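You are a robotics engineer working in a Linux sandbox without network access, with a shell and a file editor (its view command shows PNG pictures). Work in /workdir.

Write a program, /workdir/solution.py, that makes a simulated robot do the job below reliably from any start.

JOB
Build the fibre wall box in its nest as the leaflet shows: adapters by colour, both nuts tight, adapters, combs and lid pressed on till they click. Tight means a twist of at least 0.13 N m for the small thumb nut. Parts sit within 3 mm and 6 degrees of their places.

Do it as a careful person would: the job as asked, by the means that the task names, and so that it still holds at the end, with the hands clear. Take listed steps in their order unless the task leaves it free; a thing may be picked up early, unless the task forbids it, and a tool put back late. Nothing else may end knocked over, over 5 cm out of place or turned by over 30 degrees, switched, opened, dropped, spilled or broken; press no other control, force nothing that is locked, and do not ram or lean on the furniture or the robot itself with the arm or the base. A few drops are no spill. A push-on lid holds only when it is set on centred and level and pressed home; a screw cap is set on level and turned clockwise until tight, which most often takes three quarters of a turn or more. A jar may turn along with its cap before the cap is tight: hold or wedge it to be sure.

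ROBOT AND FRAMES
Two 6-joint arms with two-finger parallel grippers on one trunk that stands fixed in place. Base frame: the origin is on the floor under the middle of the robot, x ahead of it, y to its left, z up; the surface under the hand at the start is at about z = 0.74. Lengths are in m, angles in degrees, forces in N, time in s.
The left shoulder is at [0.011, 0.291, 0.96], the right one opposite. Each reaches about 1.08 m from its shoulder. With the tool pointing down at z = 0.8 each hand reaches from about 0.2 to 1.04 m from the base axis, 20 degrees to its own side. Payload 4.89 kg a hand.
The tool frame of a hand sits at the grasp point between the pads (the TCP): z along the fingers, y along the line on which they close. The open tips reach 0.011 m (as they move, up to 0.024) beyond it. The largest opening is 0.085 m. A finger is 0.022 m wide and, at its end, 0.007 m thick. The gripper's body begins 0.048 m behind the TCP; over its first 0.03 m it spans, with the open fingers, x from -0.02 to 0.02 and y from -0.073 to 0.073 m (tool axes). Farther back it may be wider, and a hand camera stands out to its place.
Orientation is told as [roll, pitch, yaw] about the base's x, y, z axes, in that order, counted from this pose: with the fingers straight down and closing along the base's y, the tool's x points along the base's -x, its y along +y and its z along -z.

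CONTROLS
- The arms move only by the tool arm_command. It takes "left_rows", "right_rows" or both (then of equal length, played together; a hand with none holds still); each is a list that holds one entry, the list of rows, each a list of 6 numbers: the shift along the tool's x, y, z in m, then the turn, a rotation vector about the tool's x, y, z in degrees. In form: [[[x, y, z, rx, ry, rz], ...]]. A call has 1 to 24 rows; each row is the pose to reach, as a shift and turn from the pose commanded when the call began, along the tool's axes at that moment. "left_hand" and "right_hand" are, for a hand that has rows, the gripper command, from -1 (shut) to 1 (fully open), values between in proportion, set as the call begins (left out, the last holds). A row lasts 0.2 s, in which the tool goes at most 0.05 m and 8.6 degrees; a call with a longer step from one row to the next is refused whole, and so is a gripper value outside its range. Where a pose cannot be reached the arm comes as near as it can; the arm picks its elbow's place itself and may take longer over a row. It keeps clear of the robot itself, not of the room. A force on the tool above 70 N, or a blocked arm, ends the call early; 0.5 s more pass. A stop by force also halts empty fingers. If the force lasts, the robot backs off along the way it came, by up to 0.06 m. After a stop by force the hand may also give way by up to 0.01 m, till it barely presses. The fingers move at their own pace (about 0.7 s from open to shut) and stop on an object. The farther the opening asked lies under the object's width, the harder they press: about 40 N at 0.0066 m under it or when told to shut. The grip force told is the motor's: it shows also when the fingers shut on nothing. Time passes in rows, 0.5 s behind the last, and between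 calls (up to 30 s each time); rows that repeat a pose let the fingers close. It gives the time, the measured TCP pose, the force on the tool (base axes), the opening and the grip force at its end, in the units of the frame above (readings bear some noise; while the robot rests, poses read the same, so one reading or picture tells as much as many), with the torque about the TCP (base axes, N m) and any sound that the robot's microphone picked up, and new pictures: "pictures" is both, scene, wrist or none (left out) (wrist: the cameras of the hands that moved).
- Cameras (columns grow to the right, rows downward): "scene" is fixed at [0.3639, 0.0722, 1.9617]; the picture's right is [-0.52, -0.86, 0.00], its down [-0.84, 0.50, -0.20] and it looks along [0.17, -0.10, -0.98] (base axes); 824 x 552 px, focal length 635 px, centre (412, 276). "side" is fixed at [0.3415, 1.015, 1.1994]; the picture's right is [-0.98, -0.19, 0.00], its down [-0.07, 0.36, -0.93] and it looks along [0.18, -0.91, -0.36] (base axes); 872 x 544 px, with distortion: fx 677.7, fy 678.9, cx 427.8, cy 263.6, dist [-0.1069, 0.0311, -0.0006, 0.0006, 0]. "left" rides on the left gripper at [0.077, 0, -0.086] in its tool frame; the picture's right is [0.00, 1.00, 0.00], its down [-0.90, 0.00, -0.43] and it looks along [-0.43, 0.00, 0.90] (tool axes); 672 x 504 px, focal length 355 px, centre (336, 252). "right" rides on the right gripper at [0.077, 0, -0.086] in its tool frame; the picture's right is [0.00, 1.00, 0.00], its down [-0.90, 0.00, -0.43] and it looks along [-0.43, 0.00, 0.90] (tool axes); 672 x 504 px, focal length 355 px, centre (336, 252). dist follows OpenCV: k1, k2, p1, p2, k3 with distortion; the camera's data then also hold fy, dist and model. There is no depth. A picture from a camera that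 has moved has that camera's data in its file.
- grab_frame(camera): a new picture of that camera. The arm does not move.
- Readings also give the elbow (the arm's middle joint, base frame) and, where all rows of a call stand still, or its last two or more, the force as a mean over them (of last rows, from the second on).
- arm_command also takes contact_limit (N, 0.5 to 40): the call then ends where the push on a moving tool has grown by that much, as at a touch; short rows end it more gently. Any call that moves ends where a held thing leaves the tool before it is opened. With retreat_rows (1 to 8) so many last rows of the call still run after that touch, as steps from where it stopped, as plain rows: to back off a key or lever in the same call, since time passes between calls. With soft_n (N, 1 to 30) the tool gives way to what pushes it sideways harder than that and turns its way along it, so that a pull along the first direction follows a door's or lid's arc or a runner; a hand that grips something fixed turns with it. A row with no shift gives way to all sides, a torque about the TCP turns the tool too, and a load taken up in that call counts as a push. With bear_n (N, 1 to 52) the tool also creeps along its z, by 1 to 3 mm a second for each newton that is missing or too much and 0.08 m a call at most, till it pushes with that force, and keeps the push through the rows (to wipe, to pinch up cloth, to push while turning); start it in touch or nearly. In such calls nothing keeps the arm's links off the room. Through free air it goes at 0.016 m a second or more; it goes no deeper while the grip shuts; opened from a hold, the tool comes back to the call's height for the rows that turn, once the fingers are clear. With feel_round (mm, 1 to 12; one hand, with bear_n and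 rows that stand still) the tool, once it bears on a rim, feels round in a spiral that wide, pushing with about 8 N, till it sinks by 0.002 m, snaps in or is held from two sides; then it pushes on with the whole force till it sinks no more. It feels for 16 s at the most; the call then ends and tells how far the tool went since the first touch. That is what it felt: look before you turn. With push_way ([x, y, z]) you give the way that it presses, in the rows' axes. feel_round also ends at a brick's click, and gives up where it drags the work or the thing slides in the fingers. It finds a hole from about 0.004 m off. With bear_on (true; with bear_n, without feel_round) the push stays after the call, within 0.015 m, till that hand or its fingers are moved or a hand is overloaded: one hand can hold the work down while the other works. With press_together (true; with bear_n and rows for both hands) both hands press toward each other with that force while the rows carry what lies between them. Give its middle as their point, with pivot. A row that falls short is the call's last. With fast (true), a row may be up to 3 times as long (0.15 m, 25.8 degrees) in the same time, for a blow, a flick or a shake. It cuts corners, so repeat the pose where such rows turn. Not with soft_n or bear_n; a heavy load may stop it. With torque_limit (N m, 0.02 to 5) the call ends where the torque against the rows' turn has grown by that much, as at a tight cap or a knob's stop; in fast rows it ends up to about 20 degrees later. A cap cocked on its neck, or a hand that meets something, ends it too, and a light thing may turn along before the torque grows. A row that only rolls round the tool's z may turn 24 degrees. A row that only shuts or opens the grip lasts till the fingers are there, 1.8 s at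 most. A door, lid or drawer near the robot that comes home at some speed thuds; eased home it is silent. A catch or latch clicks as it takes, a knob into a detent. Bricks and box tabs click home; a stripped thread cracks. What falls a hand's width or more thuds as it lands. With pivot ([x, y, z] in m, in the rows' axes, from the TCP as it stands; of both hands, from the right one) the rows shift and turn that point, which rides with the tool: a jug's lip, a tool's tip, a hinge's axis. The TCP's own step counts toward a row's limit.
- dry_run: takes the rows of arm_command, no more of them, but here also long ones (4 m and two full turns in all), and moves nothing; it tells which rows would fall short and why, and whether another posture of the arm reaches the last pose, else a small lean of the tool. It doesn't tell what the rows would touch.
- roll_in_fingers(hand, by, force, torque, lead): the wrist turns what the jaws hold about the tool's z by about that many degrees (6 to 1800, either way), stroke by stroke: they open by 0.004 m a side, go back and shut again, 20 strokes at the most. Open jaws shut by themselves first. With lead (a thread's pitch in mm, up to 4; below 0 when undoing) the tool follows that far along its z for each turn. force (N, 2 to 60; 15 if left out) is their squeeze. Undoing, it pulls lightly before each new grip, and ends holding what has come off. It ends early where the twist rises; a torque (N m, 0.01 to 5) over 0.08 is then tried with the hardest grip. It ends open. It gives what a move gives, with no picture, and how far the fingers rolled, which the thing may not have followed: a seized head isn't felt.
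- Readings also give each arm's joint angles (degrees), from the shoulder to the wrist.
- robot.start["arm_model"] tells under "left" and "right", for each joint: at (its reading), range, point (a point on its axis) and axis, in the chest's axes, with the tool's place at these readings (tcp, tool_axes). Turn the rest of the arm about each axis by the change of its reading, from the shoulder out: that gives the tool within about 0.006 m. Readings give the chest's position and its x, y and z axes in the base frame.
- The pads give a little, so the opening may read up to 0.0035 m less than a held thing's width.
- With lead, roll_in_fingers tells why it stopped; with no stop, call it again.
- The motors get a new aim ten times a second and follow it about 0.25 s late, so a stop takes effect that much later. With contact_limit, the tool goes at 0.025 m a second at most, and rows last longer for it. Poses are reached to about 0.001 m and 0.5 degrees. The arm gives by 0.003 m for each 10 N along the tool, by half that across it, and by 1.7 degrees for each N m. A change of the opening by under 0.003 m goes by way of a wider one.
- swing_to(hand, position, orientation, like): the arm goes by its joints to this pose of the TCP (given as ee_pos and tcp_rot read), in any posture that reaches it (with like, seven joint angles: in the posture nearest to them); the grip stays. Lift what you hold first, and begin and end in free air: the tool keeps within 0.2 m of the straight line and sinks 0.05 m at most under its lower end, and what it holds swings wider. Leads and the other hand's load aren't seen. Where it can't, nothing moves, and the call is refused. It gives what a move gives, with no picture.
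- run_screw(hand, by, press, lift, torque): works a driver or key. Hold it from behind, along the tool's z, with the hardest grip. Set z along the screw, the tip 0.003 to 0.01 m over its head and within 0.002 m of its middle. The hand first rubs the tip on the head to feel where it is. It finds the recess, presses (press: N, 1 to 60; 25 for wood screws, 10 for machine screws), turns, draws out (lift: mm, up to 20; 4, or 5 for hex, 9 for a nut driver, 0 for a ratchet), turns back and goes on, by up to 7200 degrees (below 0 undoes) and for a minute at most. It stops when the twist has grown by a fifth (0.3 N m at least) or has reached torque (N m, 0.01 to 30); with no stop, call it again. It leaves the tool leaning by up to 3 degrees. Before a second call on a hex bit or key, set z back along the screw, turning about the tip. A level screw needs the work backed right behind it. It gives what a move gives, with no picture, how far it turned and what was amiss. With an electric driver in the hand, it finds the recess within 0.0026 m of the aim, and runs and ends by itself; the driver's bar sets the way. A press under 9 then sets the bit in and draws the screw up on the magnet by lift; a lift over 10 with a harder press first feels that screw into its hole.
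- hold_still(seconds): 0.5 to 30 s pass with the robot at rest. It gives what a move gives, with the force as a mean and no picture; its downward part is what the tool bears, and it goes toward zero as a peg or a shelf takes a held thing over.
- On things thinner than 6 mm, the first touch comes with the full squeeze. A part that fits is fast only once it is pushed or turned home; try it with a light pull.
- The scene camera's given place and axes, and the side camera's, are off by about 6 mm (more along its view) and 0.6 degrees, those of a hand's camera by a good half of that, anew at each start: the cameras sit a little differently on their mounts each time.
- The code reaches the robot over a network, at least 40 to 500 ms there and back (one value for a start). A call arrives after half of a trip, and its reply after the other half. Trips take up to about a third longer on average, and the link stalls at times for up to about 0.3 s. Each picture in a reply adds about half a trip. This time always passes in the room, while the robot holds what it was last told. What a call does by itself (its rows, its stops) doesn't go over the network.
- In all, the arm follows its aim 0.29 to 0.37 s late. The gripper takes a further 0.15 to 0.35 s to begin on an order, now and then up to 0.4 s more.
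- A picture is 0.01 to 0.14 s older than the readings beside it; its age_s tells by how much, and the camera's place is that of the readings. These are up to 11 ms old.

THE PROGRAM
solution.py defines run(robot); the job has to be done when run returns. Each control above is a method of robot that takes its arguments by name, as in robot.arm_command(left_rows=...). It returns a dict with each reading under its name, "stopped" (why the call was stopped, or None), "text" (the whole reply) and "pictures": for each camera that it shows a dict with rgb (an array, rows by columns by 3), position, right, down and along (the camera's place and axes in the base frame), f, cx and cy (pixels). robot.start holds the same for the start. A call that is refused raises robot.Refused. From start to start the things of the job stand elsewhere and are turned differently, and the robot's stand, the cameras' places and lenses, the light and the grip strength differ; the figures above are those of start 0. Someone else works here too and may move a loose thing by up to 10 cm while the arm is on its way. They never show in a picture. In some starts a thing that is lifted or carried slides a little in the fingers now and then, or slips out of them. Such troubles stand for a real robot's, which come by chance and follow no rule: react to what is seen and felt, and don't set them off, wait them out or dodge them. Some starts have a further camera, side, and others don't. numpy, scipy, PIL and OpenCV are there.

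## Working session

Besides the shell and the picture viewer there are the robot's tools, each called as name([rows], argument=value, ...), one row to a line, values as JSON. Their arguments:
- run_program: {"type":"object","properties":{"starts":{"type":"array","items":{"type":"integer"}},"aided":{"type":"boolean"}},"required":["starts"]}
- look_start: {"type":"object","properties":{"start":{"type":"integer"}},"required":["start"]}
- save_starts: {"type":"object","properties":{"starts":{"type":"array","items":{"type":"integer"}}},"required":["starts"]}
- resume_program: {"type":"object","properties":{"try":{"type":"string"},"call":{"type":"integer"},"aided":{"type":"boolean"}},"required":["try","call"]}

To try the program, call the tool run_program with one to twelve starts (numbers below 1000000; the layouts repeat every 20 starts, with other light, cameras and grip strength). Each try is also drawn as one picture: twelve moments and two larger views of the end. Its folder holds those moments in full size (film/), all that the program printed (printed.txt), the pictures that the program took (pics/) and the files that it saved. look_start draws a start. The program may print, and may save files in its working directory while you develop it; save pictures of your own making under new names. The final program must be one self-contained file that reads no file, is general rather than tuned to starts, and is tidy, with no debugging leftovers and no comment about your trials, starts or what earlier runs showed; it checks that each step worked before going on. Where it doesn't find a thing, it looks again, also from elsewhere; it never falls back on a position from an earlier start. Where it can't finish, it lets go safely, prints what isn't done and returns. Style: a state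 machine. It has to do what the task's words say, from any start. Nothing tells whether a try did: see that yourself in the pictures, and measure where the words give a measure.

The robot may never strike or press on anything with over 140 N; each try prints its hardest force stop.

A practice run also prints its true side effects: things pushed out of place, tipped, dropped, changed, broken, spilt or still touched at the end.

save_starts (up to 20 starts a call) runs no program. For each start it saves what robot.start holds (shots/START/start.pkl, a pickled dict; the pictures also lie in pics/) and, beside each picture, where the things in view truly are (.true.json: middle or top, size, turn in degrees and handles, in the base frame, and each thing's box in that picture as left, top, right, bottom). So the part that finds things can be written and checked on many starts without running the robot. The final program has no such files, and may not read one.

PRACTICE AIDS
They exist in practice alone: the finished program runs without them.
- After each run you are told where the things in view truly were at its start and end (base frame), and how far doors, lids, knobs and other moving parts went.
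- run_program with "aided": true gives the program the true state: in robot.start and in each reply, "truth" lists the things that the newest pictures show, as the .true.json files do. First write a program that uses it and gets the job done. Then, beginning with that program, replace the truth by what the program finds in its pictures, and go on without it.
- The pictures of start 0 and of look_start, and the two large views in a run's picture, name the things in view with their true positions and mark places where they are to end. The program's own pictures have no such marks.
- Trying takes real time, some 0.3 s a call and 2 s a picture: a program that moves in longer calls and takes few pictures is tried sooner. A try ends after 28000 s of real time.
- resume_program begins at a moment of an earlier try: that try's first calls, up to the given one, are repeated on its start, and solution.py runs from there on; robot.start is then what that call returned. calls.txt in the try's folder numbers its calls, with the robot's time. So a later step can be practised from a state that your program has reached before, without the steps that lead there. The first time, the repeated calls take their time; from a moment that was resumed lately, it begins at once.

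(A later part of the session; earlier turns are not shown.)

```bash
cd /workdir; sed -n 1010,1500p solution.py
```

```text
    def tighten(self, twist):
        """Turns the nut between the fingers clockwise. Returns whether this twist was reached."""
        self.read(self.robot.roll_in_fingers(hand=self.name, by=360, force=30, torque=twist,
                                             lead=THREAD_PITCH))
        self.aim = self.tool
        return "torque asked for" in str(self.reply["stopped"])

    def look(self, opening=None):
        """A picture from rest."""
        self.follow([self.aim], opening, pictures="wrist")
        return View(self.reply["pictures"][self.name], self.mount_error, self.opening, self.tool)


# ---------------------------------------------------------------- what stands where

class Scene:
    """The bench with the box, the parts fitted in it and the loose parts."""

    def __init__(self, box, bench):
        self.box, self.bench = box, bench
        self.loose, self.fitted = [], []
        self.trails, self.last_poses = {}, {}
        x, y = np.indices(np.array(Bench.CELLS) * Bench.CELL) + Bench.CORNER[:, None, None]
        self.surroundings = np.float32(np.where(y < bench.wall_y - 7, 1000, 0))
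        if bench.leaflet:
            self.surroundings += bench.leaflet.heights(x, y)

    def assembly(self, box):
        """Shapes and poses of the box and of what is fitted in it."""
        return [(BOX, box), (BOX_FITTINGS, box)] + [(s.kind.shape, box @ s.seat) for s in self.fitted]

    def things(self, box=None, without=None):
        """Shapes and poses of all that is known to stand on the bench."""
        return self.assembly(box or self.box) + [(p.kind.shape, p.pose) for p in self.loose if p is not without]

    def update(self, chart):
        """Takes in the loose parts that the chart shows and forgets those that it shows gone."""
        for shape, pose in self.assembly(self.box) + [(p.kind.shape, p.pose) for p in self.loose if p.astray]:
            chart.take(shape, pose)
        if self.bench.leaflet:
            chart.take(self.bench.leaflet, self.bench.leaflet.pose)
        for part in [p for p in self.loose if not p.astray and chart.lacks(p)]:
            self.forget(part)
        for new in chart.find_parts():
            rivals = [p for p in self.loose if not p.astray and (p.covers(new) or new.covers(p))]
            if not self.bench.holds(new.pose.p[None])[0] or any(self.outranks(p, new) for p in rivals):
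                continue
            self.loose = [p for p in self.loose if p not in rivals] + [new]
            for rival in rivals:
                if rival.kind is not new.kind:
                    self.lose(rival.kind, rival.pose)

    @staticmethod
    def outranks(old, new):
        if old.kind is new.kind:
            return old.seen_from < 0.8 * new.seen_from and np.linalg.norm(old.pose.p - new.pose.p) < 5
        return old.kind.size[0] > 2 * new.kind.size[0] and old.kind.paint == new.kind.paint

    def forget(self, part):
        self.loose.remove(part)
        self.lose(part.kind, part.pose)

    def lose(self, kind, pose, since=None):
        """Notes a part's last known pose, and its way there in stretches that one look can cover."""
        since = since or pose
        marks = np.linspace(pose.p, since.p, 2 + int(np.linalg.norm(pose.p - since.p) / 280))
        self.trails[kind] = list(zip(marks[1:], marks)) + [self.way_across_box]
        self.last_poses[kind] = pose

    @property
    def way_across_box(self):
        return tuple(self.box([(0, -150, 0), (0, 150, 0)]))

    def next_trail(self, kind):
        """The stretches on which a part may lie, one after the other."""
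        stretches = self.trails.setdefault(kind, [self.way_across_box])
        stretches.append(stretches.pop(0))
        return stretches[-1]

    def parts(self, kind):
        return [p for p in self.loose if p.kind is kind]


class Relief:
    """The height of everything in the scene over each mm of the bench, widened by a margin."""

    def __init__(self, scene, margin, without=None):
        things = scene.things(without=without)
        self.z = scene.box.p[2]
        heights = np.zeros_like(scene.surroundings)
        for hull in sorted((pose(h) for shape, pose in things for h in shape.hulls), key=lambda h: h[:, 2].max()):
            cells = np.int32(np.round((hull[:, :2] - Bench.CORNER)[:, ::-1] * 8))
            cv2.fillConvexPoly(heights, cv2.convexHull(cells), float(hull[:, 2].max() - self.z), shift=3)
        disc = cv2.getStructuringElement(cv2.MORPH_ELLIPSE, (2 * margin + 1,) * 2)
        self.heights = cv2.dilate(np.maximum(heights, scene.surroundings), disc)

    def depth(self, points, floor=0.0):
        """How deep the deepest of these points lies in something; below zero if all are clear."""
        cells = np.clip(np.int32(np.round(points[..., :2] - Bench.CORNER)), 0, np.array(self.heights.shape) - 1)
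        return (np.maximum(self.heights[cells[..., 0], cells[..., 1]], floor) + self.z - points[..., 2]).max(-1)


@cache
def hand_points(opening, width):
    """Points on the underside of the hand, for fingers that close from opening to width."""
    tip, half = tip_reach(width), opening / 2
    points = [(x, y, -70) for x in (55, 78, 100) for y in (0, 16, 32)]
    points += [(x, y, -42) for x in (-20, 0, 20) for y in (30, 45, 60, 73)]
    points += [(x, y, tip - up) for x in np.linspace(-11, 11, 7) for up in (0, 8, 20)
               for y in np.linspace(width / 2, half + 7.5, 5)]
    points += [(x, half + out, tip - up) for x in (-7.5, 0, 7.5) for out, up in ((11, 6), (15, 14), (22, 36))]
    for radius, z in ((48, -80), (60, -160), (75, -230), (75, -300)):
        points += [(radius * np.cos(a), radius * np.sin(a), z) for a in np.linspace(0, np.pi, 9)]
    return np.vstack([points, np.array(points) * (1, -1, 1)])


@cache
def body_points(kind):
    """Points on the bottom and the top of the block that holds a part."""
    x, y = [np.linspace(-size / 2, size / 2, int(size / 8) + 2) for size in kind.size[:2]]
    return np.array(list(product(x, y, (0, kind.size[2]))))


# ---------------------------------------------------------------- planning

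VANTAGE_DISTANCE = 140.0
LEANS = (0, -8, 8, -15, 15, -22, 22, -30, 30, -40, -50, -60)
SKEWS = (6, 12, 18, 25, 34, 45)
LIFTS = (0, 2.5, 5, 9, 13)
PLAYS = ((14, 0), (9, 1.5), (5, 5), (3, 12))
LYINGS = turn([(0, 0, 0), (180, 0, 0), (90, 0, 0), (-90, 0, 0), (0, 90, 0), (0, -90, 0)])


@dataclass(frozen=True, eq=False)
class Grip:
    """A way to hold a kind of part. A plain one is good for fitting it; others only for moving it.

    tool is the tool's pose in the part's frame, held the part's pose in the shut hand, and laying
    the tool's pose over the spot where it lays the part. The fingers touch at span and end at width.
    """
    cost: float
    tool: Pose
    held: Pose
    laying: Pose
    width: float
    span: float
    opening: float
    plain: bool


def lines_across(kind, lying):
    """Where fingers can close on a part that lies like this: cost, yaw, skew, offset, width and span.

    Fingers that close at a skew turn the part with them. A round part always counts as turned.
    """
    level = abs(lying[2, 2]) > 0.5
    if level and (kind.round or kind.knob):
        width = kind.knob or kind.size[1]
        return [(0.01 * (angle % 90) + abs(x), angle * (not kind.round), angle * kind.round, x, width, width)
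                for angle in range(0, 360, 15) for x in (0, -4, 4, -8, 8)]
    lines = []
    for yaw in (0, 90, 180, 270):
        length, width, _ = abs(turn((0, 0, -yaw)) @ lying) @ kind.size
        crosswise = level and yaw % 180 > 0
        cost = crosswise * (3 + width / 10)
        if crosswise and kind.flange:
            lines += [(9, yaw, 0, x, ADAPTER_WIDTH, ADAPTER_WIDTH) for x in (-length / 2, length / 2)]
        else:
            lines += [(cost + 25 * abs(x) / length, yaw, 0, x, width, width)
                      for x in np.linspace(-1, 1, 9) * np.clip(0.42 * length, length / 4 + 8, 62)]
        for skew, side in product(SKEWS if width < length + 10 else (), (-1, 1)):
            cos, sin = np.cos(np.radians(skew)), np.sin(np.radians(skew))
            span = min(width * cos + length * sin, (width + FINGER_WIDTH * sin) / cos)
            lines.append((cost + 10 + skew / 2, yaw, side * skew, 0, width, span))
    return lines


def leaning_tool(x, z, lean, width):
    """The tool that closes along y on x with its lowest point at z, its camera's side lowered by lean."""
    axes = turn((0, -lean, 0)) @ DOWN
    tips = np.array([x + np.clip(0.22 * lean, -8, 8), 0, z + 11 * abs(axes[2, 0])])
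    return Pose(tips - axes[:, 2] * tip_reach(width), axes)


def purchase(kind, held, width):
    """By how many mm the pads overlap the faces on which they close. Zero if they meet something else."""
    x, y, z = held(kind.shape.points).T
    overlap = np.minimum(FINGER_WIDTH / 2 - abs(x), tip_reach(width) - z)
    if (overlap[abs(y) > width / 2 + 0.5] > -1).any():
        return 0.0
    return min(overlap[abs(y - side * width / 2) < 0.5].max(initial=0) for side in (-1, 1))


def righting(kind, tool, held, lean, width):
    """The cost and the pose of a tool that swings the held part over and lays it on its next face."""
    swung = Pose(r=turn((0, lean - LEANS[-1], 0))) @ tool
    body = (swung @ held)(body_points(kind))
    bottom = min(body[:, 2].min(), swung(hand_points(width + 9, width))[:, 2].min())
    cost = 0.4 * (30 - lean) + 0.4 * np.ptp(body[:, 2]) + 1.5 * (body[:, 2].min() - bottom)
    return cost, swung.shifted(-body[:, 0].mean(), 0, 0.6 - bottom)


@cache
def grips(kind, face):
    """All ways to hold a part that lies on this face, the best first."""
    lying, upright, found = LYINGS[face], face == 0, []
    height = abs(lying[2]) @ kind.size
    part = Pose((0, 0, height / 2) - lying @ kind.middle, lying)
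    lowest = kind.tip_height if upright else max(1.5, height / 2 - 7 if kind.round else height - 17)
    for line, lean, lift in product(lines_across(kind, lying), LEANS, LIFTS):
        cost, yaw, skew, offset, width, span = line
        laying = leaning_tool(offset, lowest + lift, lean, width)
        tool, squared = part.inv() @ Pose.flat(0, 0, 0, yaw + skew) @ laying, Pose.flat(0, 0, 0, -yaw) @ part
        held = laying.inv() @ squared
        overlap = purchase(kind, held, width)
        if overlap < 1 or span > WIDE_OPEN:
            continue
        plain = upright and cost < 1 and lean == 0 and lift == 0
        cost += 0.6 * min(lift, 6) * lift + 8 * max(0, 5 - overlap) + 12 * (not plain)
        if lean >= 0 and -squared.r[0, 2] > squared.r[2, 2] + 0.5:
            extra, laying = righting(kind, laying, held, lean, width)
        else:
            extra = 0.35 * abs(lean) + 45 * (not upright)
        found += [Grip(cost + extra + risk, tool, held, laying, width, span, min(span + play, WIDE_OPEN), plain)
                  for play, risk in PLAYS if span + play < WIDE_OPEN + 4]
    return sorted(found, key=lambda grip: grip.cost)


@dataclass
class Grasp:
    """A grip on one part by one arm. It is direct if the arm can go on to fit the part."""
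    cost: float
    arm: Arm
    part: Part
    grip: Grip
    tool: Pose
    direct: bool


def seat_pose(scene, arm, step, held):
    """The tool pose that puts a part, held like this, in its seat. None if out of reach."""
    poses = [arm.box @ step.seat @ Pose.flat(0, 0, 0, yaw) @ held.inv() for yaw in (0, 180)]
    poses = [pose for pose in poses if arm.leeway(pose, scene.bench.wall_y) > 5]
    return min(poses, key=lambda pose: abs(arm.posture(pose)[2]), default=None)


def plan_grasp(scene, arms, step, part, relief, failed=(), worst=np.inf):
    """The best grasp of this part, or None. It prefers the first arm and shuns tool poses that failed."""
    best, wall_y = None, scene.bench.wall_y
    faces = np.flatnonzero(LYINGS[:, 2] @ part.pose.r[2] > 0.57)
    for grip in merge(*[grips(part.kind, face) for face in faces], key=lambda grip: grip.cost):
        if grip.cost > worst:
            break
        tool = part.pose @ grip.tool
        points = tool(hand_points(grip.opening, grip.width))
        if (tool.tilt > 65 or relief.depth(points) > 0.5
                or tool(hand_points(WIDE_OPEN, 0))[:, 1].min() < wall_y + 4):
            continue
        repeats = sum(np.linalg.norm(tool.p - f.p) < 6 and abs(tool.r[:, 1] @ f.r[:, 1]) > 0.9 for f in failed)
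        crowding = any(relief.depth(points + (dx, dy, 0)) > -0.5 for dx in (-2, 2) for dy in (-2, 2))
        for order, arm in enumerate(arms):
            leeway = min(arm.leeway(pose, wall_y) for pose in (tool, tool.shifted(dz=80)))
            if leeway < 0:
                continue
            direct = grip.plain and not part.astray and seat_pose(scene, arm, step, grip.held) is not None
            turning = abs(arm.coordinates(tool)[3] - arm.coordinates(arm.aim)[3])
            cost = (grip.cost + 12 * (grip.plain and not direct) + 3 * crowding + 8 * repeats + 2 * order
                    + 0.15 * max(0, 20 - leeway) + 0.006 * (turning + abs(arm.posture(tool)[2])))
            if cost < worst:
                best, worst = Grasp(cost, arm, part, grip, tool, direct), cost
    return best


def spare_places(scene, arms, step, grip):
    """Tool poses that lay the held part on free bench from where it can be fitted, the nearest first."""
    arm, kind, wall_y = arms[0], step.kind, scene.bench.wall_y
    now = arm.tool @ grip.laying.inv()
    wide, narrow = Relief(scene, 24), Relief(scene, 1)
    hand = hand_points(grip.width + 9, grip.width)
    spots = [scene.box((x, y, 0)) for x in range(-280, 81, 20) for y in range(-340, 421, 20)]
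    for spot in sorted(spots, key=lambda spot: np.linalg.norm(spot - now.p)):
        for swing in (0, 45, -45, 90, -90, 135, -135, 180):
            tool = Pose.flat(*spot, now.yaw + swing) @ grip.laying
            place = Pose.flat(*spot, (tool @ grip.held).yaw)
            ground = place(body_points(kind))
            if (spot[0] > 400 and wide.depth(ground) < 0.1 and wide.depth(tool(hand[hand[:, 2] < -40])) < -3
                    and arm.leeway(tool, wall_y) > 10
                    and scene.bench.holds(np.vstack([ground + (d, d, 0) for d in (-30, 30)])).all()
                    and any(a.leeway(tool_pose(tool.p, 0), wall_y) > 25 for a in arms)):
                if plan_grasp(scene, arms, step, Part(kind, place), narrow, worst=5):
                    yield tool
                break


def plan_vantage(scene, arm, spot, yaw):
    """A tool pose that points at the spot from as nearly above it as the arm can, or None."""
    relief, hand = Relief(scene, 10), hand_points(WIDE_OPEN, WIDE_OPEN)
    homeward = (arm.rest.p - spot) * (1, 1, 0) + (-150, 50, 0)
    homeward /= np.linalg.norm(homeward)
    for lean in range(0, 41, 8):
        for back in (0, 40, 80):
            pose = tool_pose(spot + back * homeward, yaw, lean * np.cross((0, 0, 1), homeward)[:2])
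            pose.p -= VANTAGE_DISTANCE * pose.r[:, 2]
            if arm.leeway(pose, scene.bench.wall_y) > 10 and relief.depth(pose(hand), 70) < -10:
                return pose
    return None


def plan_route(scene, arm, goal, points, floor):
    """The rows of a way to the goal that keeps these tool points over everything, or None."""
    relief = Relief(scene, 10)
    start, end = arm.coordinates(arm.aim), arm.coordinates(goal)
    back = min(start[0], end[0], scene.box.p[0])
    detours = ([], [(back, start[1], start)], [(back, end[1], end)],
               [(back - 60, start[1], start), (back - 60, end[1], end)])
    best = (np.inf, None)
    for detour in detours:
        corners = [start] + [np.r_[x, y, like[2:]] for x, y, like in detour] + [end]
        course = np.vstack([np.linspace(a, b, 2 + int(np.delete(abs(b - a), 2).max() / 8))
                            for a, b in zip(corners, corners[1:])])
        needed = course[:, 2] + [relief.depth(pose(points), floor) + 10 for pose in poses_of(course)]
        run = np.r_[0, np.cumsum(np.linalg.norm(np.diff(course[:, :2], axis=0), axis=1))]
        hump = np.minimum(np.maximum.accumulate(needed), np.maximum.accumulate(needed[::-1])[::-1])
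        ends = np.maximum(hump[[0, -1]], (start[2], end[2]))
        hump[[0, -1]] = ends
        course[:, 2] = (hump[None] - 0.6 * abs(run[:, None] - run[None])).max(1)
        cost = run[-1] + 4 * course[:, 2].max()
        if cost < best[0] and all(arm.leeway(pose, scene.bench.wall_y) > -8 for pose in poses_of(course)):
            best = (cost, course)
        if best[1] is not None and needed.max() < scene.box.p[2] + 140:
            break
    if best[1] is None:
        return None
    course = best[1]
    legs = [([start, course[0]], 30), (course, 45), ([course[-1], end], 30)]
    return [pose for leg, stride in legs if np.ptp(leg, axis=0).max() > 0.05
            for pose in eased(np.array(leg), stride)] or [goal]


# ---------------------------------------------------------------- finding a part that fell

SECTORS = 8


@cache
def aspects(kind):
    """Directions all round a part, with points and tangents of the edges seen from each."""
    z = np.linspace(-0.99, 0.99, 120)
    around, radius = 2.4 * np.arange(len(z)), np.sqrt(1 - z * z)
    directions = np.stack([radius * np.cos(around), radius * np.sin(around), z], 1)
    points, tangents = [], []
    for direction in directions:
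        p, t = kind.shape.edges(kind.middle + 250 * direction)
        pick = np.linspace(0, len(p) - 1, 40).astype(int)
        points.append((p[pick] - kind.middle).T)
        tangents.append(t[pick].T)
    return np.float32(directions), np.float32(points), np.float32(tangents)


def sector_of(right, down):
    """In which sector of a half turn each of these directions in a picture lies."""
    return np.int32(np.arctan2(down, right) * (SECTORS / np.pi) + (SECTORS + 0.5)) % SECTORS


class Traces:
    """The edges and the paint in a picture that the known things do not account for."""

    def __init__(self, view, tone, kind, known, leaflet):
        self.view, self.kind, self.clear = view, kind, view.clear()
        if leaflet:
            self.clear &= ~view.cover(leaflet, leaflet.pose)
        self.clear[0, 0] = False
        self.explained = np.zeros((SECTORS, *self.clear.shape), np.uint8)
        alike = np.zeros_like(self.clear)
        for shape, pose in known:
            if kind.paint == "grey" or shape in (kind.shape, NUT.shape, SPOOL.shape, NEST_CORNERS):
                alike |= view.cover(shape, pose)
            _, uv, normals = view.outline(shape, pose)
            along = normals[:, ::-1] * (1, -1)
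            for start, end, sector in zip(np.int32(uv - 5 * along), np.int32(uv + 5 * along), sector_of(*along.T)):
                for beside in (-1, 0, 1):
                    cv2.line(self.explained[(sector + beside) % SECTORS], start, end, 1, 6)
        field = grain(view)
        strength = np.linalg.norm(field, axis=2)
        self.edges = [np.float32(np.clip(-2 * field @ (np.cos(a), np.sin(a)) - strength, 0, 1) * self.clear)
                      for a in 2 * np.pi * np.arange(SECTORS) / SECTORS]
        relative = tones(view) - tone
        painted = paints(relative)[kind.paint] & ((relative[..., 0] < -0.3) | (kind is not GROMMET))
        self.paint = np.where(painted, np.where(grown(alike, 3), 0.1, 1.0), -1.0) * self.clear
        self.merits = None

    def spread(self, width):
        """Lets each edge count over this many pixels."""
        window = (width, width)
        self.merits = np.float32([
            np.maximum(cv2.blur(cv2.dilate(edges * (1 - explained), np.ones(window)), window) - 0.25,
                       np.where(explained * edges > 0.2, 0, -1)) * self.clear
            for edges, explained in zip(self.edges, self.explained)])

    def pixels(self, x, y, z):
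        """Numbers of the pixels that show points in the camera's frame; the blank first if out of sight."""
        height, width = self.clear.shape
        u, v = [np.int32(along / np.maximum(z, 1) * float(focal) + float(centre + 0.5))
                for along, focal, centre in zip((x, y), self.view.focal, self.view.centre)]
        return (v * width + u) * ((u >= 0) & (u < width) & (v >= 0) & (v < height))

    def score(self, middles, rotations):
        """How well the part fits the picture in each of these poses."""
        directions, points, tangents = aspects(self.kind)
        camera = self.view.camera
        axes, offsets = np.float32(camera.r.T @ rotations), np.float32(camera.inv()(middles))
        aspect = (np.einsum("ni,nij->nj", -offsets, axes) @ directions.T).argmax(1)
        outline, (dx, dy, dz) = [(axes @ vectors[aspect]).swapaxes(0, 1) for vectors in (points, tangents)]
        x, y, z = outline + offsets.T[..., None]
        on_edges = sector_of(dx * z - x * dz, dy * z - y * dz) * self.clear.size + self.pixels(x, y, z)
        inside = self.pixels(*(0.6 * outline[..., ::3] + offsets.T[..., None]))
        return self.merits.take(on_edges).mean(1) + 0.3 * self.paint.take(inside).mean(1)


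class Hunt:
    """Searches several pictures for a part that may lie anywhere and anyhow near a trail."""

    def __init__(self, views, tone, kind, scene):
        self.views, self.kind, self.known = views, kind, scene.things()
        self.last_pose = scene.last_poses.get(kind, scene.box)
        self.relief = Relief(scene, 0)
        corners = (NEST_CORNERS, scene.box)
        self.traces = [Traces(view, tone, kind, self.known + [corners], scene.bench.leaflet) for view in views]
        self.random = np.random.default_rng(0)

    def score(self, middles, rotations):
        return np.mean([traces.score(middles, rotations) for traces in self.traces], 0)

    def toss(self, trail, tipping, tilt):
        """The best of many random poses that rest on something near the trail: middles and rotations."""
        kind, random, count = self.kind, self.random, 10000
        start, end = trail
        middles = start + random.random((count, 1)) * (end - start) + random.normal(0, 40, (count, 3))
        flips = np.eye(3)[random.choice(2, count)] * tipping
        rotations = (turn(random.random((count, 1)) * (0, 0, 360))
                     @ turn(random.normal(0, (tilt, tilt, 0), (count, 3))) @ turn(flips))
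        body = np.vstack([*product(np.linspace(-0.45, 0.45, 7), (-0.45, 0, 0.45), (-0.5, 0.5)),
                          np.eye(3) / 2, -np.eye(3) / 2]) * kind.size
        middles[:, 2] += self.relief.depth(body @ rotations.transpose(0, 2, 1) + middles[:, None])
        best = np.argsort(-self.score(middles, rotations))[:20]
        return middles[best], rotations[best]

    def climb(self, middles, rotations, axes, keep):
        """Improves each pose by random steps along the axes and keeps the best ones."""
        count, tries = len(middles), 24
        swing = np.degrees(np.array([3.5, 3.5, 2]) / np.linalg.norm(self.kind.size))
        for _ in range(6):
            size = (count * tries, len(axes))
            steps = (self.random.normal(0, 1, size) * (self.random.random(size) < 0.6)) @ axes
            steps[::tries] = 0
            middles = np.repeat(middles, tries, 0) + steps[:, :3]
            rotations = turn(steps[:, 3:] * swing) @ np.repeat(rotations, tries, 0)
            scores = self.score(middles, rotations).reshape(count, tries)
            best = scores.argmax(1) + tries * np.arange(count)
            middles, rotations = middles[best], rotations[best]
        best = np.argsort(-scores.max(1))[:keep]
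        return middles[best], rotations[best]

    def best_fit(self, poses, axes):
        """Fits these poses to the edges, in doubt the way up it last was. Returns pose, support and merit."""
        kind, top, fits = self.kind, self.last_pose.r[:, 2], []
        for start in poses + [kind.turned_over(pose) for pose in poses if 180 in kind.tipping_angles]:
            pose, support = fit_edges(self.views, kind.shape, start, axes, (4, 3, 2, 1.5), self.known)
            merit = self.score(pose(kind.middle)[None], pose.r[None])[0]
            fits.append((kind.likeliest(pose, top), support, merit))
        return max(fits, key=lambda fit: fit[1] + fit[2] + 0.05 * fit[0].r[:, 2] @ top)

    def candidates(self, trail, tilts, axes):
        """The best poses on each face that the part may lie on, worked out from coarse to fine."""
        kind, families = self.kind, dict.fromkeys(self.kind.tipping_angles)
        for width, keep in zip((9, 5, 5, 3) if kind.size[0] < 100 else (15, 9, 5, 3), (80, 50, 25, 4)):
            for traces in self.traces:
                traces.spread(width)
            for tipping, poses in families.items():
                poses = poses or map(np.concatenate, zip(*[self.toss(trail, tipping, tilt) for tilt in tilts]))
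                families[tipping] = self.climb(*poses, axes * width / 4, keep)
        return [Pose(middle - r @ kind.middle, r) for poses in families.values() for middle, r in zip(*poses)]

    def find(self, trail, least_merit):
        """The part as it lies, or None. It is taken to lie flat unless a tilt fits clearly better."""
        flat = self.best_fit(self.candidates(trail, [0] * 5, FLAT_AXES), FLAT_AXES)
        tilted = self.best_fit(self.candidates(trail, [4, 8, 12, 16] * 2, np.eye(6)) + [self.last_pose], np.eye(6))
        pose, support, merit = flat if min(flat[1] / 0.8 - tilted[1], flat[2] / 0.9 - tilted[2]) > 0 else tilted
        if merit < least_merit or support < np.interp(merit, (0.4, 0.7), (0.65, 0.55)):
            return None
        return Part(self.kind, pose, np.inf, astray=pose.r[2, 2] < 0.9999 or abs(pose.p[2] - self.relief.z) > 1)
```

```bash
cd /workdir; sed -n 1500,1905p solution.py
```

```text
        return Part(self.kind, pose, np.inf, astray=pose.r[2, 2] < 0.9999 or abs(pose.p[2] - self.relief.z) > 1)


# ---------------------------------------------------------------- the job

SURVEY_STATIONS = ((780, -18), (690, 0), (470, 0))
SURVEY_LANES = (280, 170, 350)
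NUT_FREE, NUT_HELD_LIGHTLY = 23.0, 13.5
NUT_TURNS = 4.5
NUT_TWISTS = (0.18, 0.17, 0.16, 0.15, 0.14)
SIDE_STEPS = ((0, 0), (0.7, 0.5), (-0.7, -0.5), (0.7, -0.7), (-0.7, 0.7), (1.5, 0), (-1.5, 0), (0, 1.5), (0, -1.5))
ATTEMPTS_PER_STEP = 45


class State(Enum):
    SURVEY = auto()
    APPROACH = auto()
    SEARCH = auto()
    GRASP = auto()
    CARRY = auto()
    SET_ASIDE = auto()
    INSERT = auto()
    PRESS = auto()
    SCREW = auto()
    RELEASE = auto()
    CHECK = auto()
    RECOVER = auto()
    LEAVE = auto()
    DONE = auto()


class Job:
    """The state machine. Each state is a method of its name that returns the next state."""

    def __init__(self, robot):
        self.robot = robot
        self.arms = [Arm(robot, "left"), Arm(robot, "right")]
        self.scene = self.grasp_plan = self.grasp_view = self.held = self.seat = self.failed_state = None
        self.surveys = self.searches = self.attempts = 0
        self.failed_grasps = []

    @property
    def arm(self):
        return self.arms[0]

    @property
    def to_do(self):
        return STEPS[len(self.scene.fitted) if self.scene else 0:]

    @property
    def step(self):
        return self.to_do[0]

    def work(self):
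        state = State.SURVEY
        while state is not State.DONE:
            self.attempts += state in (State.APPROACH, State.RECOVER)
            try:
                if self.attempts > ATTEMPTS_PER_STEP and state is not State.LEAVE:
                    raise Impasse("too many attempts at one step")
                state = getattr(self, state.name.lower())()
            except (Setback, self.robot.Refused, ValueError, cv2.error) as why:
                print(f"Setback in {state.name}: {why}")
                self.failed_state, state = state, State.DONE if state is State.LEAVE else State.RECOVER
            except Impasse as why:
                print(f"Can't go on: {why}")
                state = State.DONE if state is State.LEAVE else State.LEAVE
        print("Not done: " + ", ".join(s.name for s in self.to_do) if self.to_do else "The box is built.")

    # ---- moving and looking

    def route(self, goal):
        """The way for the working hand, with what it holds, over everything in the scene, or None."""
        width = round(self.arm.opening)
        if not self.held:
            return plan_route(self.scene, self.arm, goal, hand_points(WIDE_OPEN, width), 50)
        points = np.vstack([hand_points(width, width), self.held(body_points(self.step.kind))])
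        return plan_route(self.scene, self.arm, goal, points, 14)

    def travel(self, goal, opening=None):
        rows = self.route(goal)
        if rows is None:
            raise Setback("no free way for the arm")
        self.arm.follow(rows, opening)

    def take_over(self, arm):
        """Makes this arm the working one and puts the other to rest."""
        if arm is not self.arm:
            self.travel(self.arm.rest, WIDE_OPEN)
            self.arms.reverse()

    def note(self, arm, view):
        self.scene.update(Chart(view, arm.bench_tone, arm.box.p[2]))

    def sweep(self):
        """Pictures of the whole bench from both hands, each time from other places."""
        lane = SURVEY_LANES[self.surveys % len(SURVEY_LANES)]
        self.surveys += 1
        views = {}
        for arm in self.arms:
            views[arm] = []
            for x, pitch in SURVEY_STATIONS:
                arm.move(tool_pose((x, lane * arm.side, arm.rest.p[2]), 0, (0, pitch)), WIDE_OPEN)
                views[arm].append(arm.look())
            arm.move(arm.rest)
        return views

    def look_along(self, start, end):
        """Pictures of the ground between two points, from both sides."""
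        views = []
        for share, side in ((0.75, 1), (0.75, -1), (0.25, -1), (0.25, 1)):
            spot = np.r_[(start + share * (end - start))[:2], self.scene.box.p[2]]
            pose = plan_vantage(self.scene, self.arm, spot, side * (45 + 60 * share) + 10 * self.searches)
            if pose and self.route(pose):
                self.travel(pose, WIDE_OPEN)
                views.append(self.arm.look())
        return views

    def measure_box(self, arm, nest):
        """Calibrates the arm's camera on the box. Returns whether the model fits the pictures."""
        views = []
        for place, yaw, lean in (((-10, 0, 150), 0, (0, 0)), ((-30, 0, 110), 0, (0, -25)),
                                 ((-20, -30, 85), -90, (0, 0)), ((-20, 30, 85), 90, (0, 0)),
                                 ((-20, 0, 110), 90 * arm.side, (-22 * arm.side, 0))):
            arm.move(tool_pose(nest(place), yaw + nest.yaw, lean))
            views.append(arm.look())
        arm.rise(60)
        arm.move(arm.rest)
        arm.box = calibrate(views, arm.bench_tone, nest)
        return arm.box is not None

    def pinpoint(self, part, view):
        """Fits a loose part's pose to a close picture. Returns whether it is really there."""
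        kind, others = part.kind, self.scene.things(self.arm.box, without=part)
        turns = (0, -12, 12, -25, 25) if kind.size[0] < 40 and not kind.round else (0,)
        pose, support = max((fit_edges([view], kind.shape, part.pose.nudged((0, 0, 0, 0, 0, yaw)),
                                       kind.free_axes, (9, 6, 4, 3, 2, 1.5), others) for yaw in turns),
                            key=itemgetter(1))
        if support < 0.55:
            return False
        part.pose = pose
        return True

    def in_fingers(self, view):
        """The pose of the part that the fingers have just shut on, in the tool frame."""
        plan, kind, tool = self.grasp_plan, self.step.kind, view.tool
        if not plan.direct:
            return plan.grip.held
        place = tool @ plan.grip.held
        length = np.r_[tool.r[:2, 0], 0] / np.linalg.norm(tool.r[:2, 0])
        place.p += length * ((plan.part.pose.p - place.p) @ length)
        place.p[2] = plan.part.pose.p[2]
        axes = np.r_[length, 0, 0, 0][None]
        if kind.knob:
            place.r, axes = plan.part.pose.r, FLAT_AXES
        fitted, support = max((fit_edges([view], kind.shape, place.shifted(*shift * length), axes, (3, 2, 1.5),
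                                         self.scene.things(self.arm.box)) for shift in (0, -1.5, 1.5)),
                              key=lambda fit: fit[1] - 0.05 * np.linalg.norm(fit[0].p - place.p))
        return tool.inv() @ (fitted if support > 0.5 else place)

    def is_seated(self, views):
        kind, seat = self.step.kind, self.arm.box @ self.step.seat
        found, support = fit_edges(views, kind.shape, seat, kind.free_axes, (6, 4, 3, 2, 1.5),
                                   self.scene.things(self.arm.box))
        return support > 0.45 and np.linalg.norm(found.p - seat.p) < 2.5 and found.angle_to(seat) < 5

    def holds_part(self):
        grip = self.grasp_plan.grip
        return grip.width - 4 < self.arm.opening < grip.span + 2

    def let_go(self):
        """Opens and lifts the hand, and notes where the part was left."""
        if self.held:
            self.scene.lose(self.step.kind, self.arm.tool @ self.held)
        self.arm.grip(self.arm.opening + 9)
        self.held = None
        self.arm.rise(self.step.kind.viewing_height)

    def put_down(self):
        """Lowers the held part until it rests on something, and lets go."""
        arm = self.arm
        bottom = (arm.aim @ self.held)(body_points(self.step.kind))[:, 2].min()
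        arm.lower(arm.aim.shifted(dz=arm.box.p[2] - 6 - bottom), 5, pace=3)
        self.let_go()

    # ---- states

    def survey(self):
        """Finds the nest, calibrates both hand cameras on it and lists the loose parts."""
        if self.surveys == len(SURVEY_LANES):
            raise Impasse("the box in its nest is not to be found")
        views = self.sweep()
        for arm in self.arms:
            arm.bench_tone = bench_tone(views[arm])
        nest = find_nest(views, {arm: arm.bench_tone for arm in self.arms})
        if nest is None or not all(self.measure_box(arm, nest) for arm in self.arms):
            return State.SURVEY
        charts = [Chart(view, arm.bench_tone, arm.box.p[2]) for arm in self.arms for view in views[arm]]
        self.scene = Scene(self.arm.box, Bench(charts, self.arm.box))
        for chart in charts:
            self.scene.update(chart)
        return State.APPROACH

    def missing(self):
        kinds = [step.kind for step in self.to_do]
        return [kind for kind in kinds if len(self.scene.parts(kind)) < kinds.count(kind)]

    def choose(self, parts):
        """The best grasp of one of these parts. A part that is astray is fetched first."""
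        plans = [plan_grasp(self.scene, self.arms, self.step, part, Relief(self.scene, 1, part),
                            self.failed_grasps) for part in parts]
        if not any(plans):
            self.scene.forget(parts[0])
            raise Setback(f"no way to take hold of the {self.step.kind.name} where it seems to lie")
        return min(filter(None, plans), key=lambda plan: (not plan.part.astray, plan.cost))

    def approach(self):
        """Brings a hand over the next part and measures where it lies now."""
        kind = self.step.kind
        if self.missing() and self.searches < (2 if self.scene.parts(kind) else 7):
            return State.SEARCH
        if not self.scene.parts(kind):
            raise Impasse(f"no {kind.name} is to be found")
        plan = self.choose(self.scene.parts(kind))
        self.take_over(plan.arm)
        self.travel(plan.tool.shifted(dz=kind.viewing_height), WIDE_OPEN)
        view = self.arm.look()
        self.note(self.arm, view)
        near = [p for p in self.scene.parts(kind) if np.linalg.norm(p.pose.p - plan.part.pose.p) < 12]
        if not near:
            raise Setback(f"the {kind.name} is not where it was")
        if not self.pinpoint(near[0], view):
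            self.scene.forget(near[0])
            raise Setback(f"what looked like the {kind.name} does not fit its shape")
        self.grasp_plan, self.searches = self.choose(near[:1]), 0
        return State.GRASP

    def search(self):
        """Looks for a missing part: in turn closely where it went missing, and over the whole bench."""
        self.searches += 1
        if self.searches % 2:
            kind = self.missing()[0]
            trail = self.scene.next_trail(kind)
            self.take_over(max(self.arms, key=lambda arm: arm.side * np.mean(trail, 0)[1] + 100 * (arm is self.arm)))
            views = {self.arm: self.look_along(*trail)}
            part = views[self.arm] and Hunt(views[self.arm], self.arm.bench_tone, kind,
                                            self.scene).find(trail, least_merit=0.36 - 0.015 * self.searches)
            if part:
                self.scene.loose.append(part)
        else:
            self.travel(self.arm.rest, WIDE_OPEN)
            views = self.sweep()
        for arm in views:
            for view in views[arm]:
                self.note(arm, view)
        return State.APPROACH

    def grasp(self):
        """Closes on the part and notes how it sits in the fingers."""
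        plan = self.grasp_plan
        self.take_over(plan.arm)
        arm, above = self.arm, plan.tool.shifted(dz=50)
        if arm.aim.angle_to(above) > 10 or np.hypot(*(arm.aim.p - above.p)[:2]) > 12:
            self.travel(above)
        self.scene.forget(plan.part)
        self.failed_grasps.append(plan.tool)
        arm.move(above, plan.grip.opening)
        arm.descend(plan.tool)
        self.grasp_view = arm.look(opening=0)
        if not self.holds_part():
            raise Setback(f"the fingers closed to {arm.opening:.0f} mm, not on the {plan.part.kind.name}")
        self.failed_grasps.pop()
        self.held = self.in_fingers(self.grasp_view)
        return State.CARRY if plan.direct else State.SET_ASIDE

    def carry(self):
        """Takes the part over its seat and makes sure that it has not slid."""
        self.seat = seat_pose(self.scene, self.arm, self.step, self.held)
        if self.seat is None:
            return State.SET_ASIDE
        self.travel(self.seat.shifted(dz=self.step.entry + 10))
        view = self.arm.look()
        if not self.holds_part():
            raise Setback("the part is no longer in the fingers")
        if has_slid(self.grasp_view, view, self.step.kind.shape, self.held):
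            raise Setback("the part has slid in the fingers")
        return State.INSERT

    def set_aside(self):
        """Lays the held part on free bench, to take it anew. After a mishap it must be found again."""
        plan, kind = self.grasp_plan, self.step.kind
        places = spare_places(self.scene, self.arms, self.step, plan.grip)
        place = next((place for place in places if self.route(place.shifted(dz=25))), self.grasp_view.tool)
        self.travel(place.shifted(dz=25))
        pose = place @ self.held
        self.put_down()
        if not (plan.direct or plan.part.astray):
            self.scene.loose.append(Part(kind, Pose.flat(*pose.p[:2], self.arm.box.p[2], pose.yaw), np.inf))
        return State.APPROACH

    def insert(self):
        """Lowers the part into its guides, trying a little to each side if it stands on them."""
        arm, step = self.arm, self.step
        arm.clicked = False
        for dx, dy in SIDE_STEPS:
            arm.move(self.seat.shifted(dx, dy, step.entry + 4))
            arm.lower(self.seat.shifted(dx, dy, -2), 10, pace=2)
            if arm.clicked:
                return State.RELEASE
            if not self.holds_part():
                raise Setback("the part is no longer in the fingers")
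            gap = arm.tool.p[2] - self.seat.p[2]
            if step.kind is NUT and gap < step.standoff / 3:
                self.held = NUT.turned_over(self.held)
                raise Setback("the nut slides down its stud, so it seems to be upside down")
            if gap < step.standoff + 1.6:
                return State.SCREW if step.kind is NUT else State.RELEASE
            arm.move(arm.aim.shifted(dz=self.seat.p[2] + step.entry + 4 - arm.aim.p[2]), stride=10)
        raise Setback(f"{step.name} does not go into its seat")

    def screw(self):
        """Runs the nut down in long strokes with a light grip, then tightens it to a set twist."""
        arm = self.arm
        self.scene.lose(NUT, arm.tool @ self.held)
        self.held = None
        stud, height = (arm.box @ self.step.seat).p[:2], arm.tool.p[2]
        turns = 0.0
        for _ in range(11):
            arm.grip(NUT_FREE)
            arm.roll(stud, height, 135)
            arm.grip(NUT_HELD_LIGHTLY)
            if arm.opening < NUT_HELD_LIGHTLY + 1.5:
                raise Setback("the nut is not on its stud")
            stopped = arm.roll(stud, max(height - 0.75 * THREAD_PITCH, self.seat.p[2]), -135, torque_limit=0.06)
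            stroke = (135 - arm.roll_angle) / 360
            turns, height = turns + stroke, max(height - stroke * THREAD_PITCH, self.seat.p[2])
            if stopped and turns > NUT_TURNS:
                break
        for twist in NUT_TWISTS if turns > NUT_TURNS else ():
            arm.grip(NUT_FREE)
            arm.roll(stud, height, 0)
            if arm.tighten(twist):
                print(f"{self.step.name}: tightened to {twist} N m after {turns:.1f} turns")
                return State.RELEASE
        self.let_go()
        raise Impasse(f"{self.step.name} does not come down tight")

    def release(self):
        self.let_go()
        return State.PRESS if self.step.click_force and not self.arm.clicked else State.CHECK

    def press(self):
        """Pushes on the part's top with the finger tips, a little harder each time, until it clicks."""
        arm, step = self.arm, self.step
        opening = self.grasp_plan.grip.width - 15
        top = Pose((arm.box @ step.seat)((0, 0, step.kind.size[2] + tip_reach(opening))), self.seat.r)
        arm.move(top.shifted(dz=12), opening)
        arm.lower(top.shifted(dz=-2), 6)
        for _ in range(12):
            if arm.clicked or arm.force[2] > step.click_force:
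                break
            arm.send([arm.aim.shifted(dz=-dz) for dz in (1.5, 3, 3, 3)])
        arm.send([top.shifted(dz=12)] * 2)
        arm.move(self.seat.shifted(dz=step.kind.viewing_height), stride=20)
        if not arm.clicked:
            self.scene.lose(step.kind, step.kind.turned_over(arm.box @ step.seat))
            raise Setback(f"{step.name} does not click and may be upside down")
        return State.CHECK

    def check(self):
        """Looks whether the part sits in its place, and if in doubt again from the sides."""
        step, seat = self.step, self.seat.p
        if not (self.is_seated([self.arm.look(WIDE_OPEN)]) or self.is_seated(self.look_along(seat, seat))):
            raise (Impasse if step.standoff else Setback)(f"{step.name} does not sit in its place")
        self.scene.fitted.append(step)
        self.attempts, self.failed_grasps = 0, []
        return State.APPROACH if self.to_do else State.LEAVE

    def recover(self):
        """Gets the hand free and empty after a setback."""
        arm = self.arm
        if self.scene is None:
            return State.SURVEY
        if self.held and self.holds_part():
            if self.failed_state is not State.SET_ASIDE:
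                return State.SET_ASIDE
            self.put_down()
            return State.APPROACH
        if self.held:
            self.scene.lose(self.step.kind, arm.tool @ self.held, since=self.grasp_view.tool)
        self.held = None
        arm.grip(arm.opening + 9)
        arm.rise(30)
        return State.APPROACH

    def leave(self):
        """Puts down what is held and takes the hands clear."""
        if self.held:
            self.put_down()
        if self.scene:
            self.travel(self.arm.rest, WIDE_OPEN)
        return State.DONE


def run(robot):
    Job(robot).work()
```

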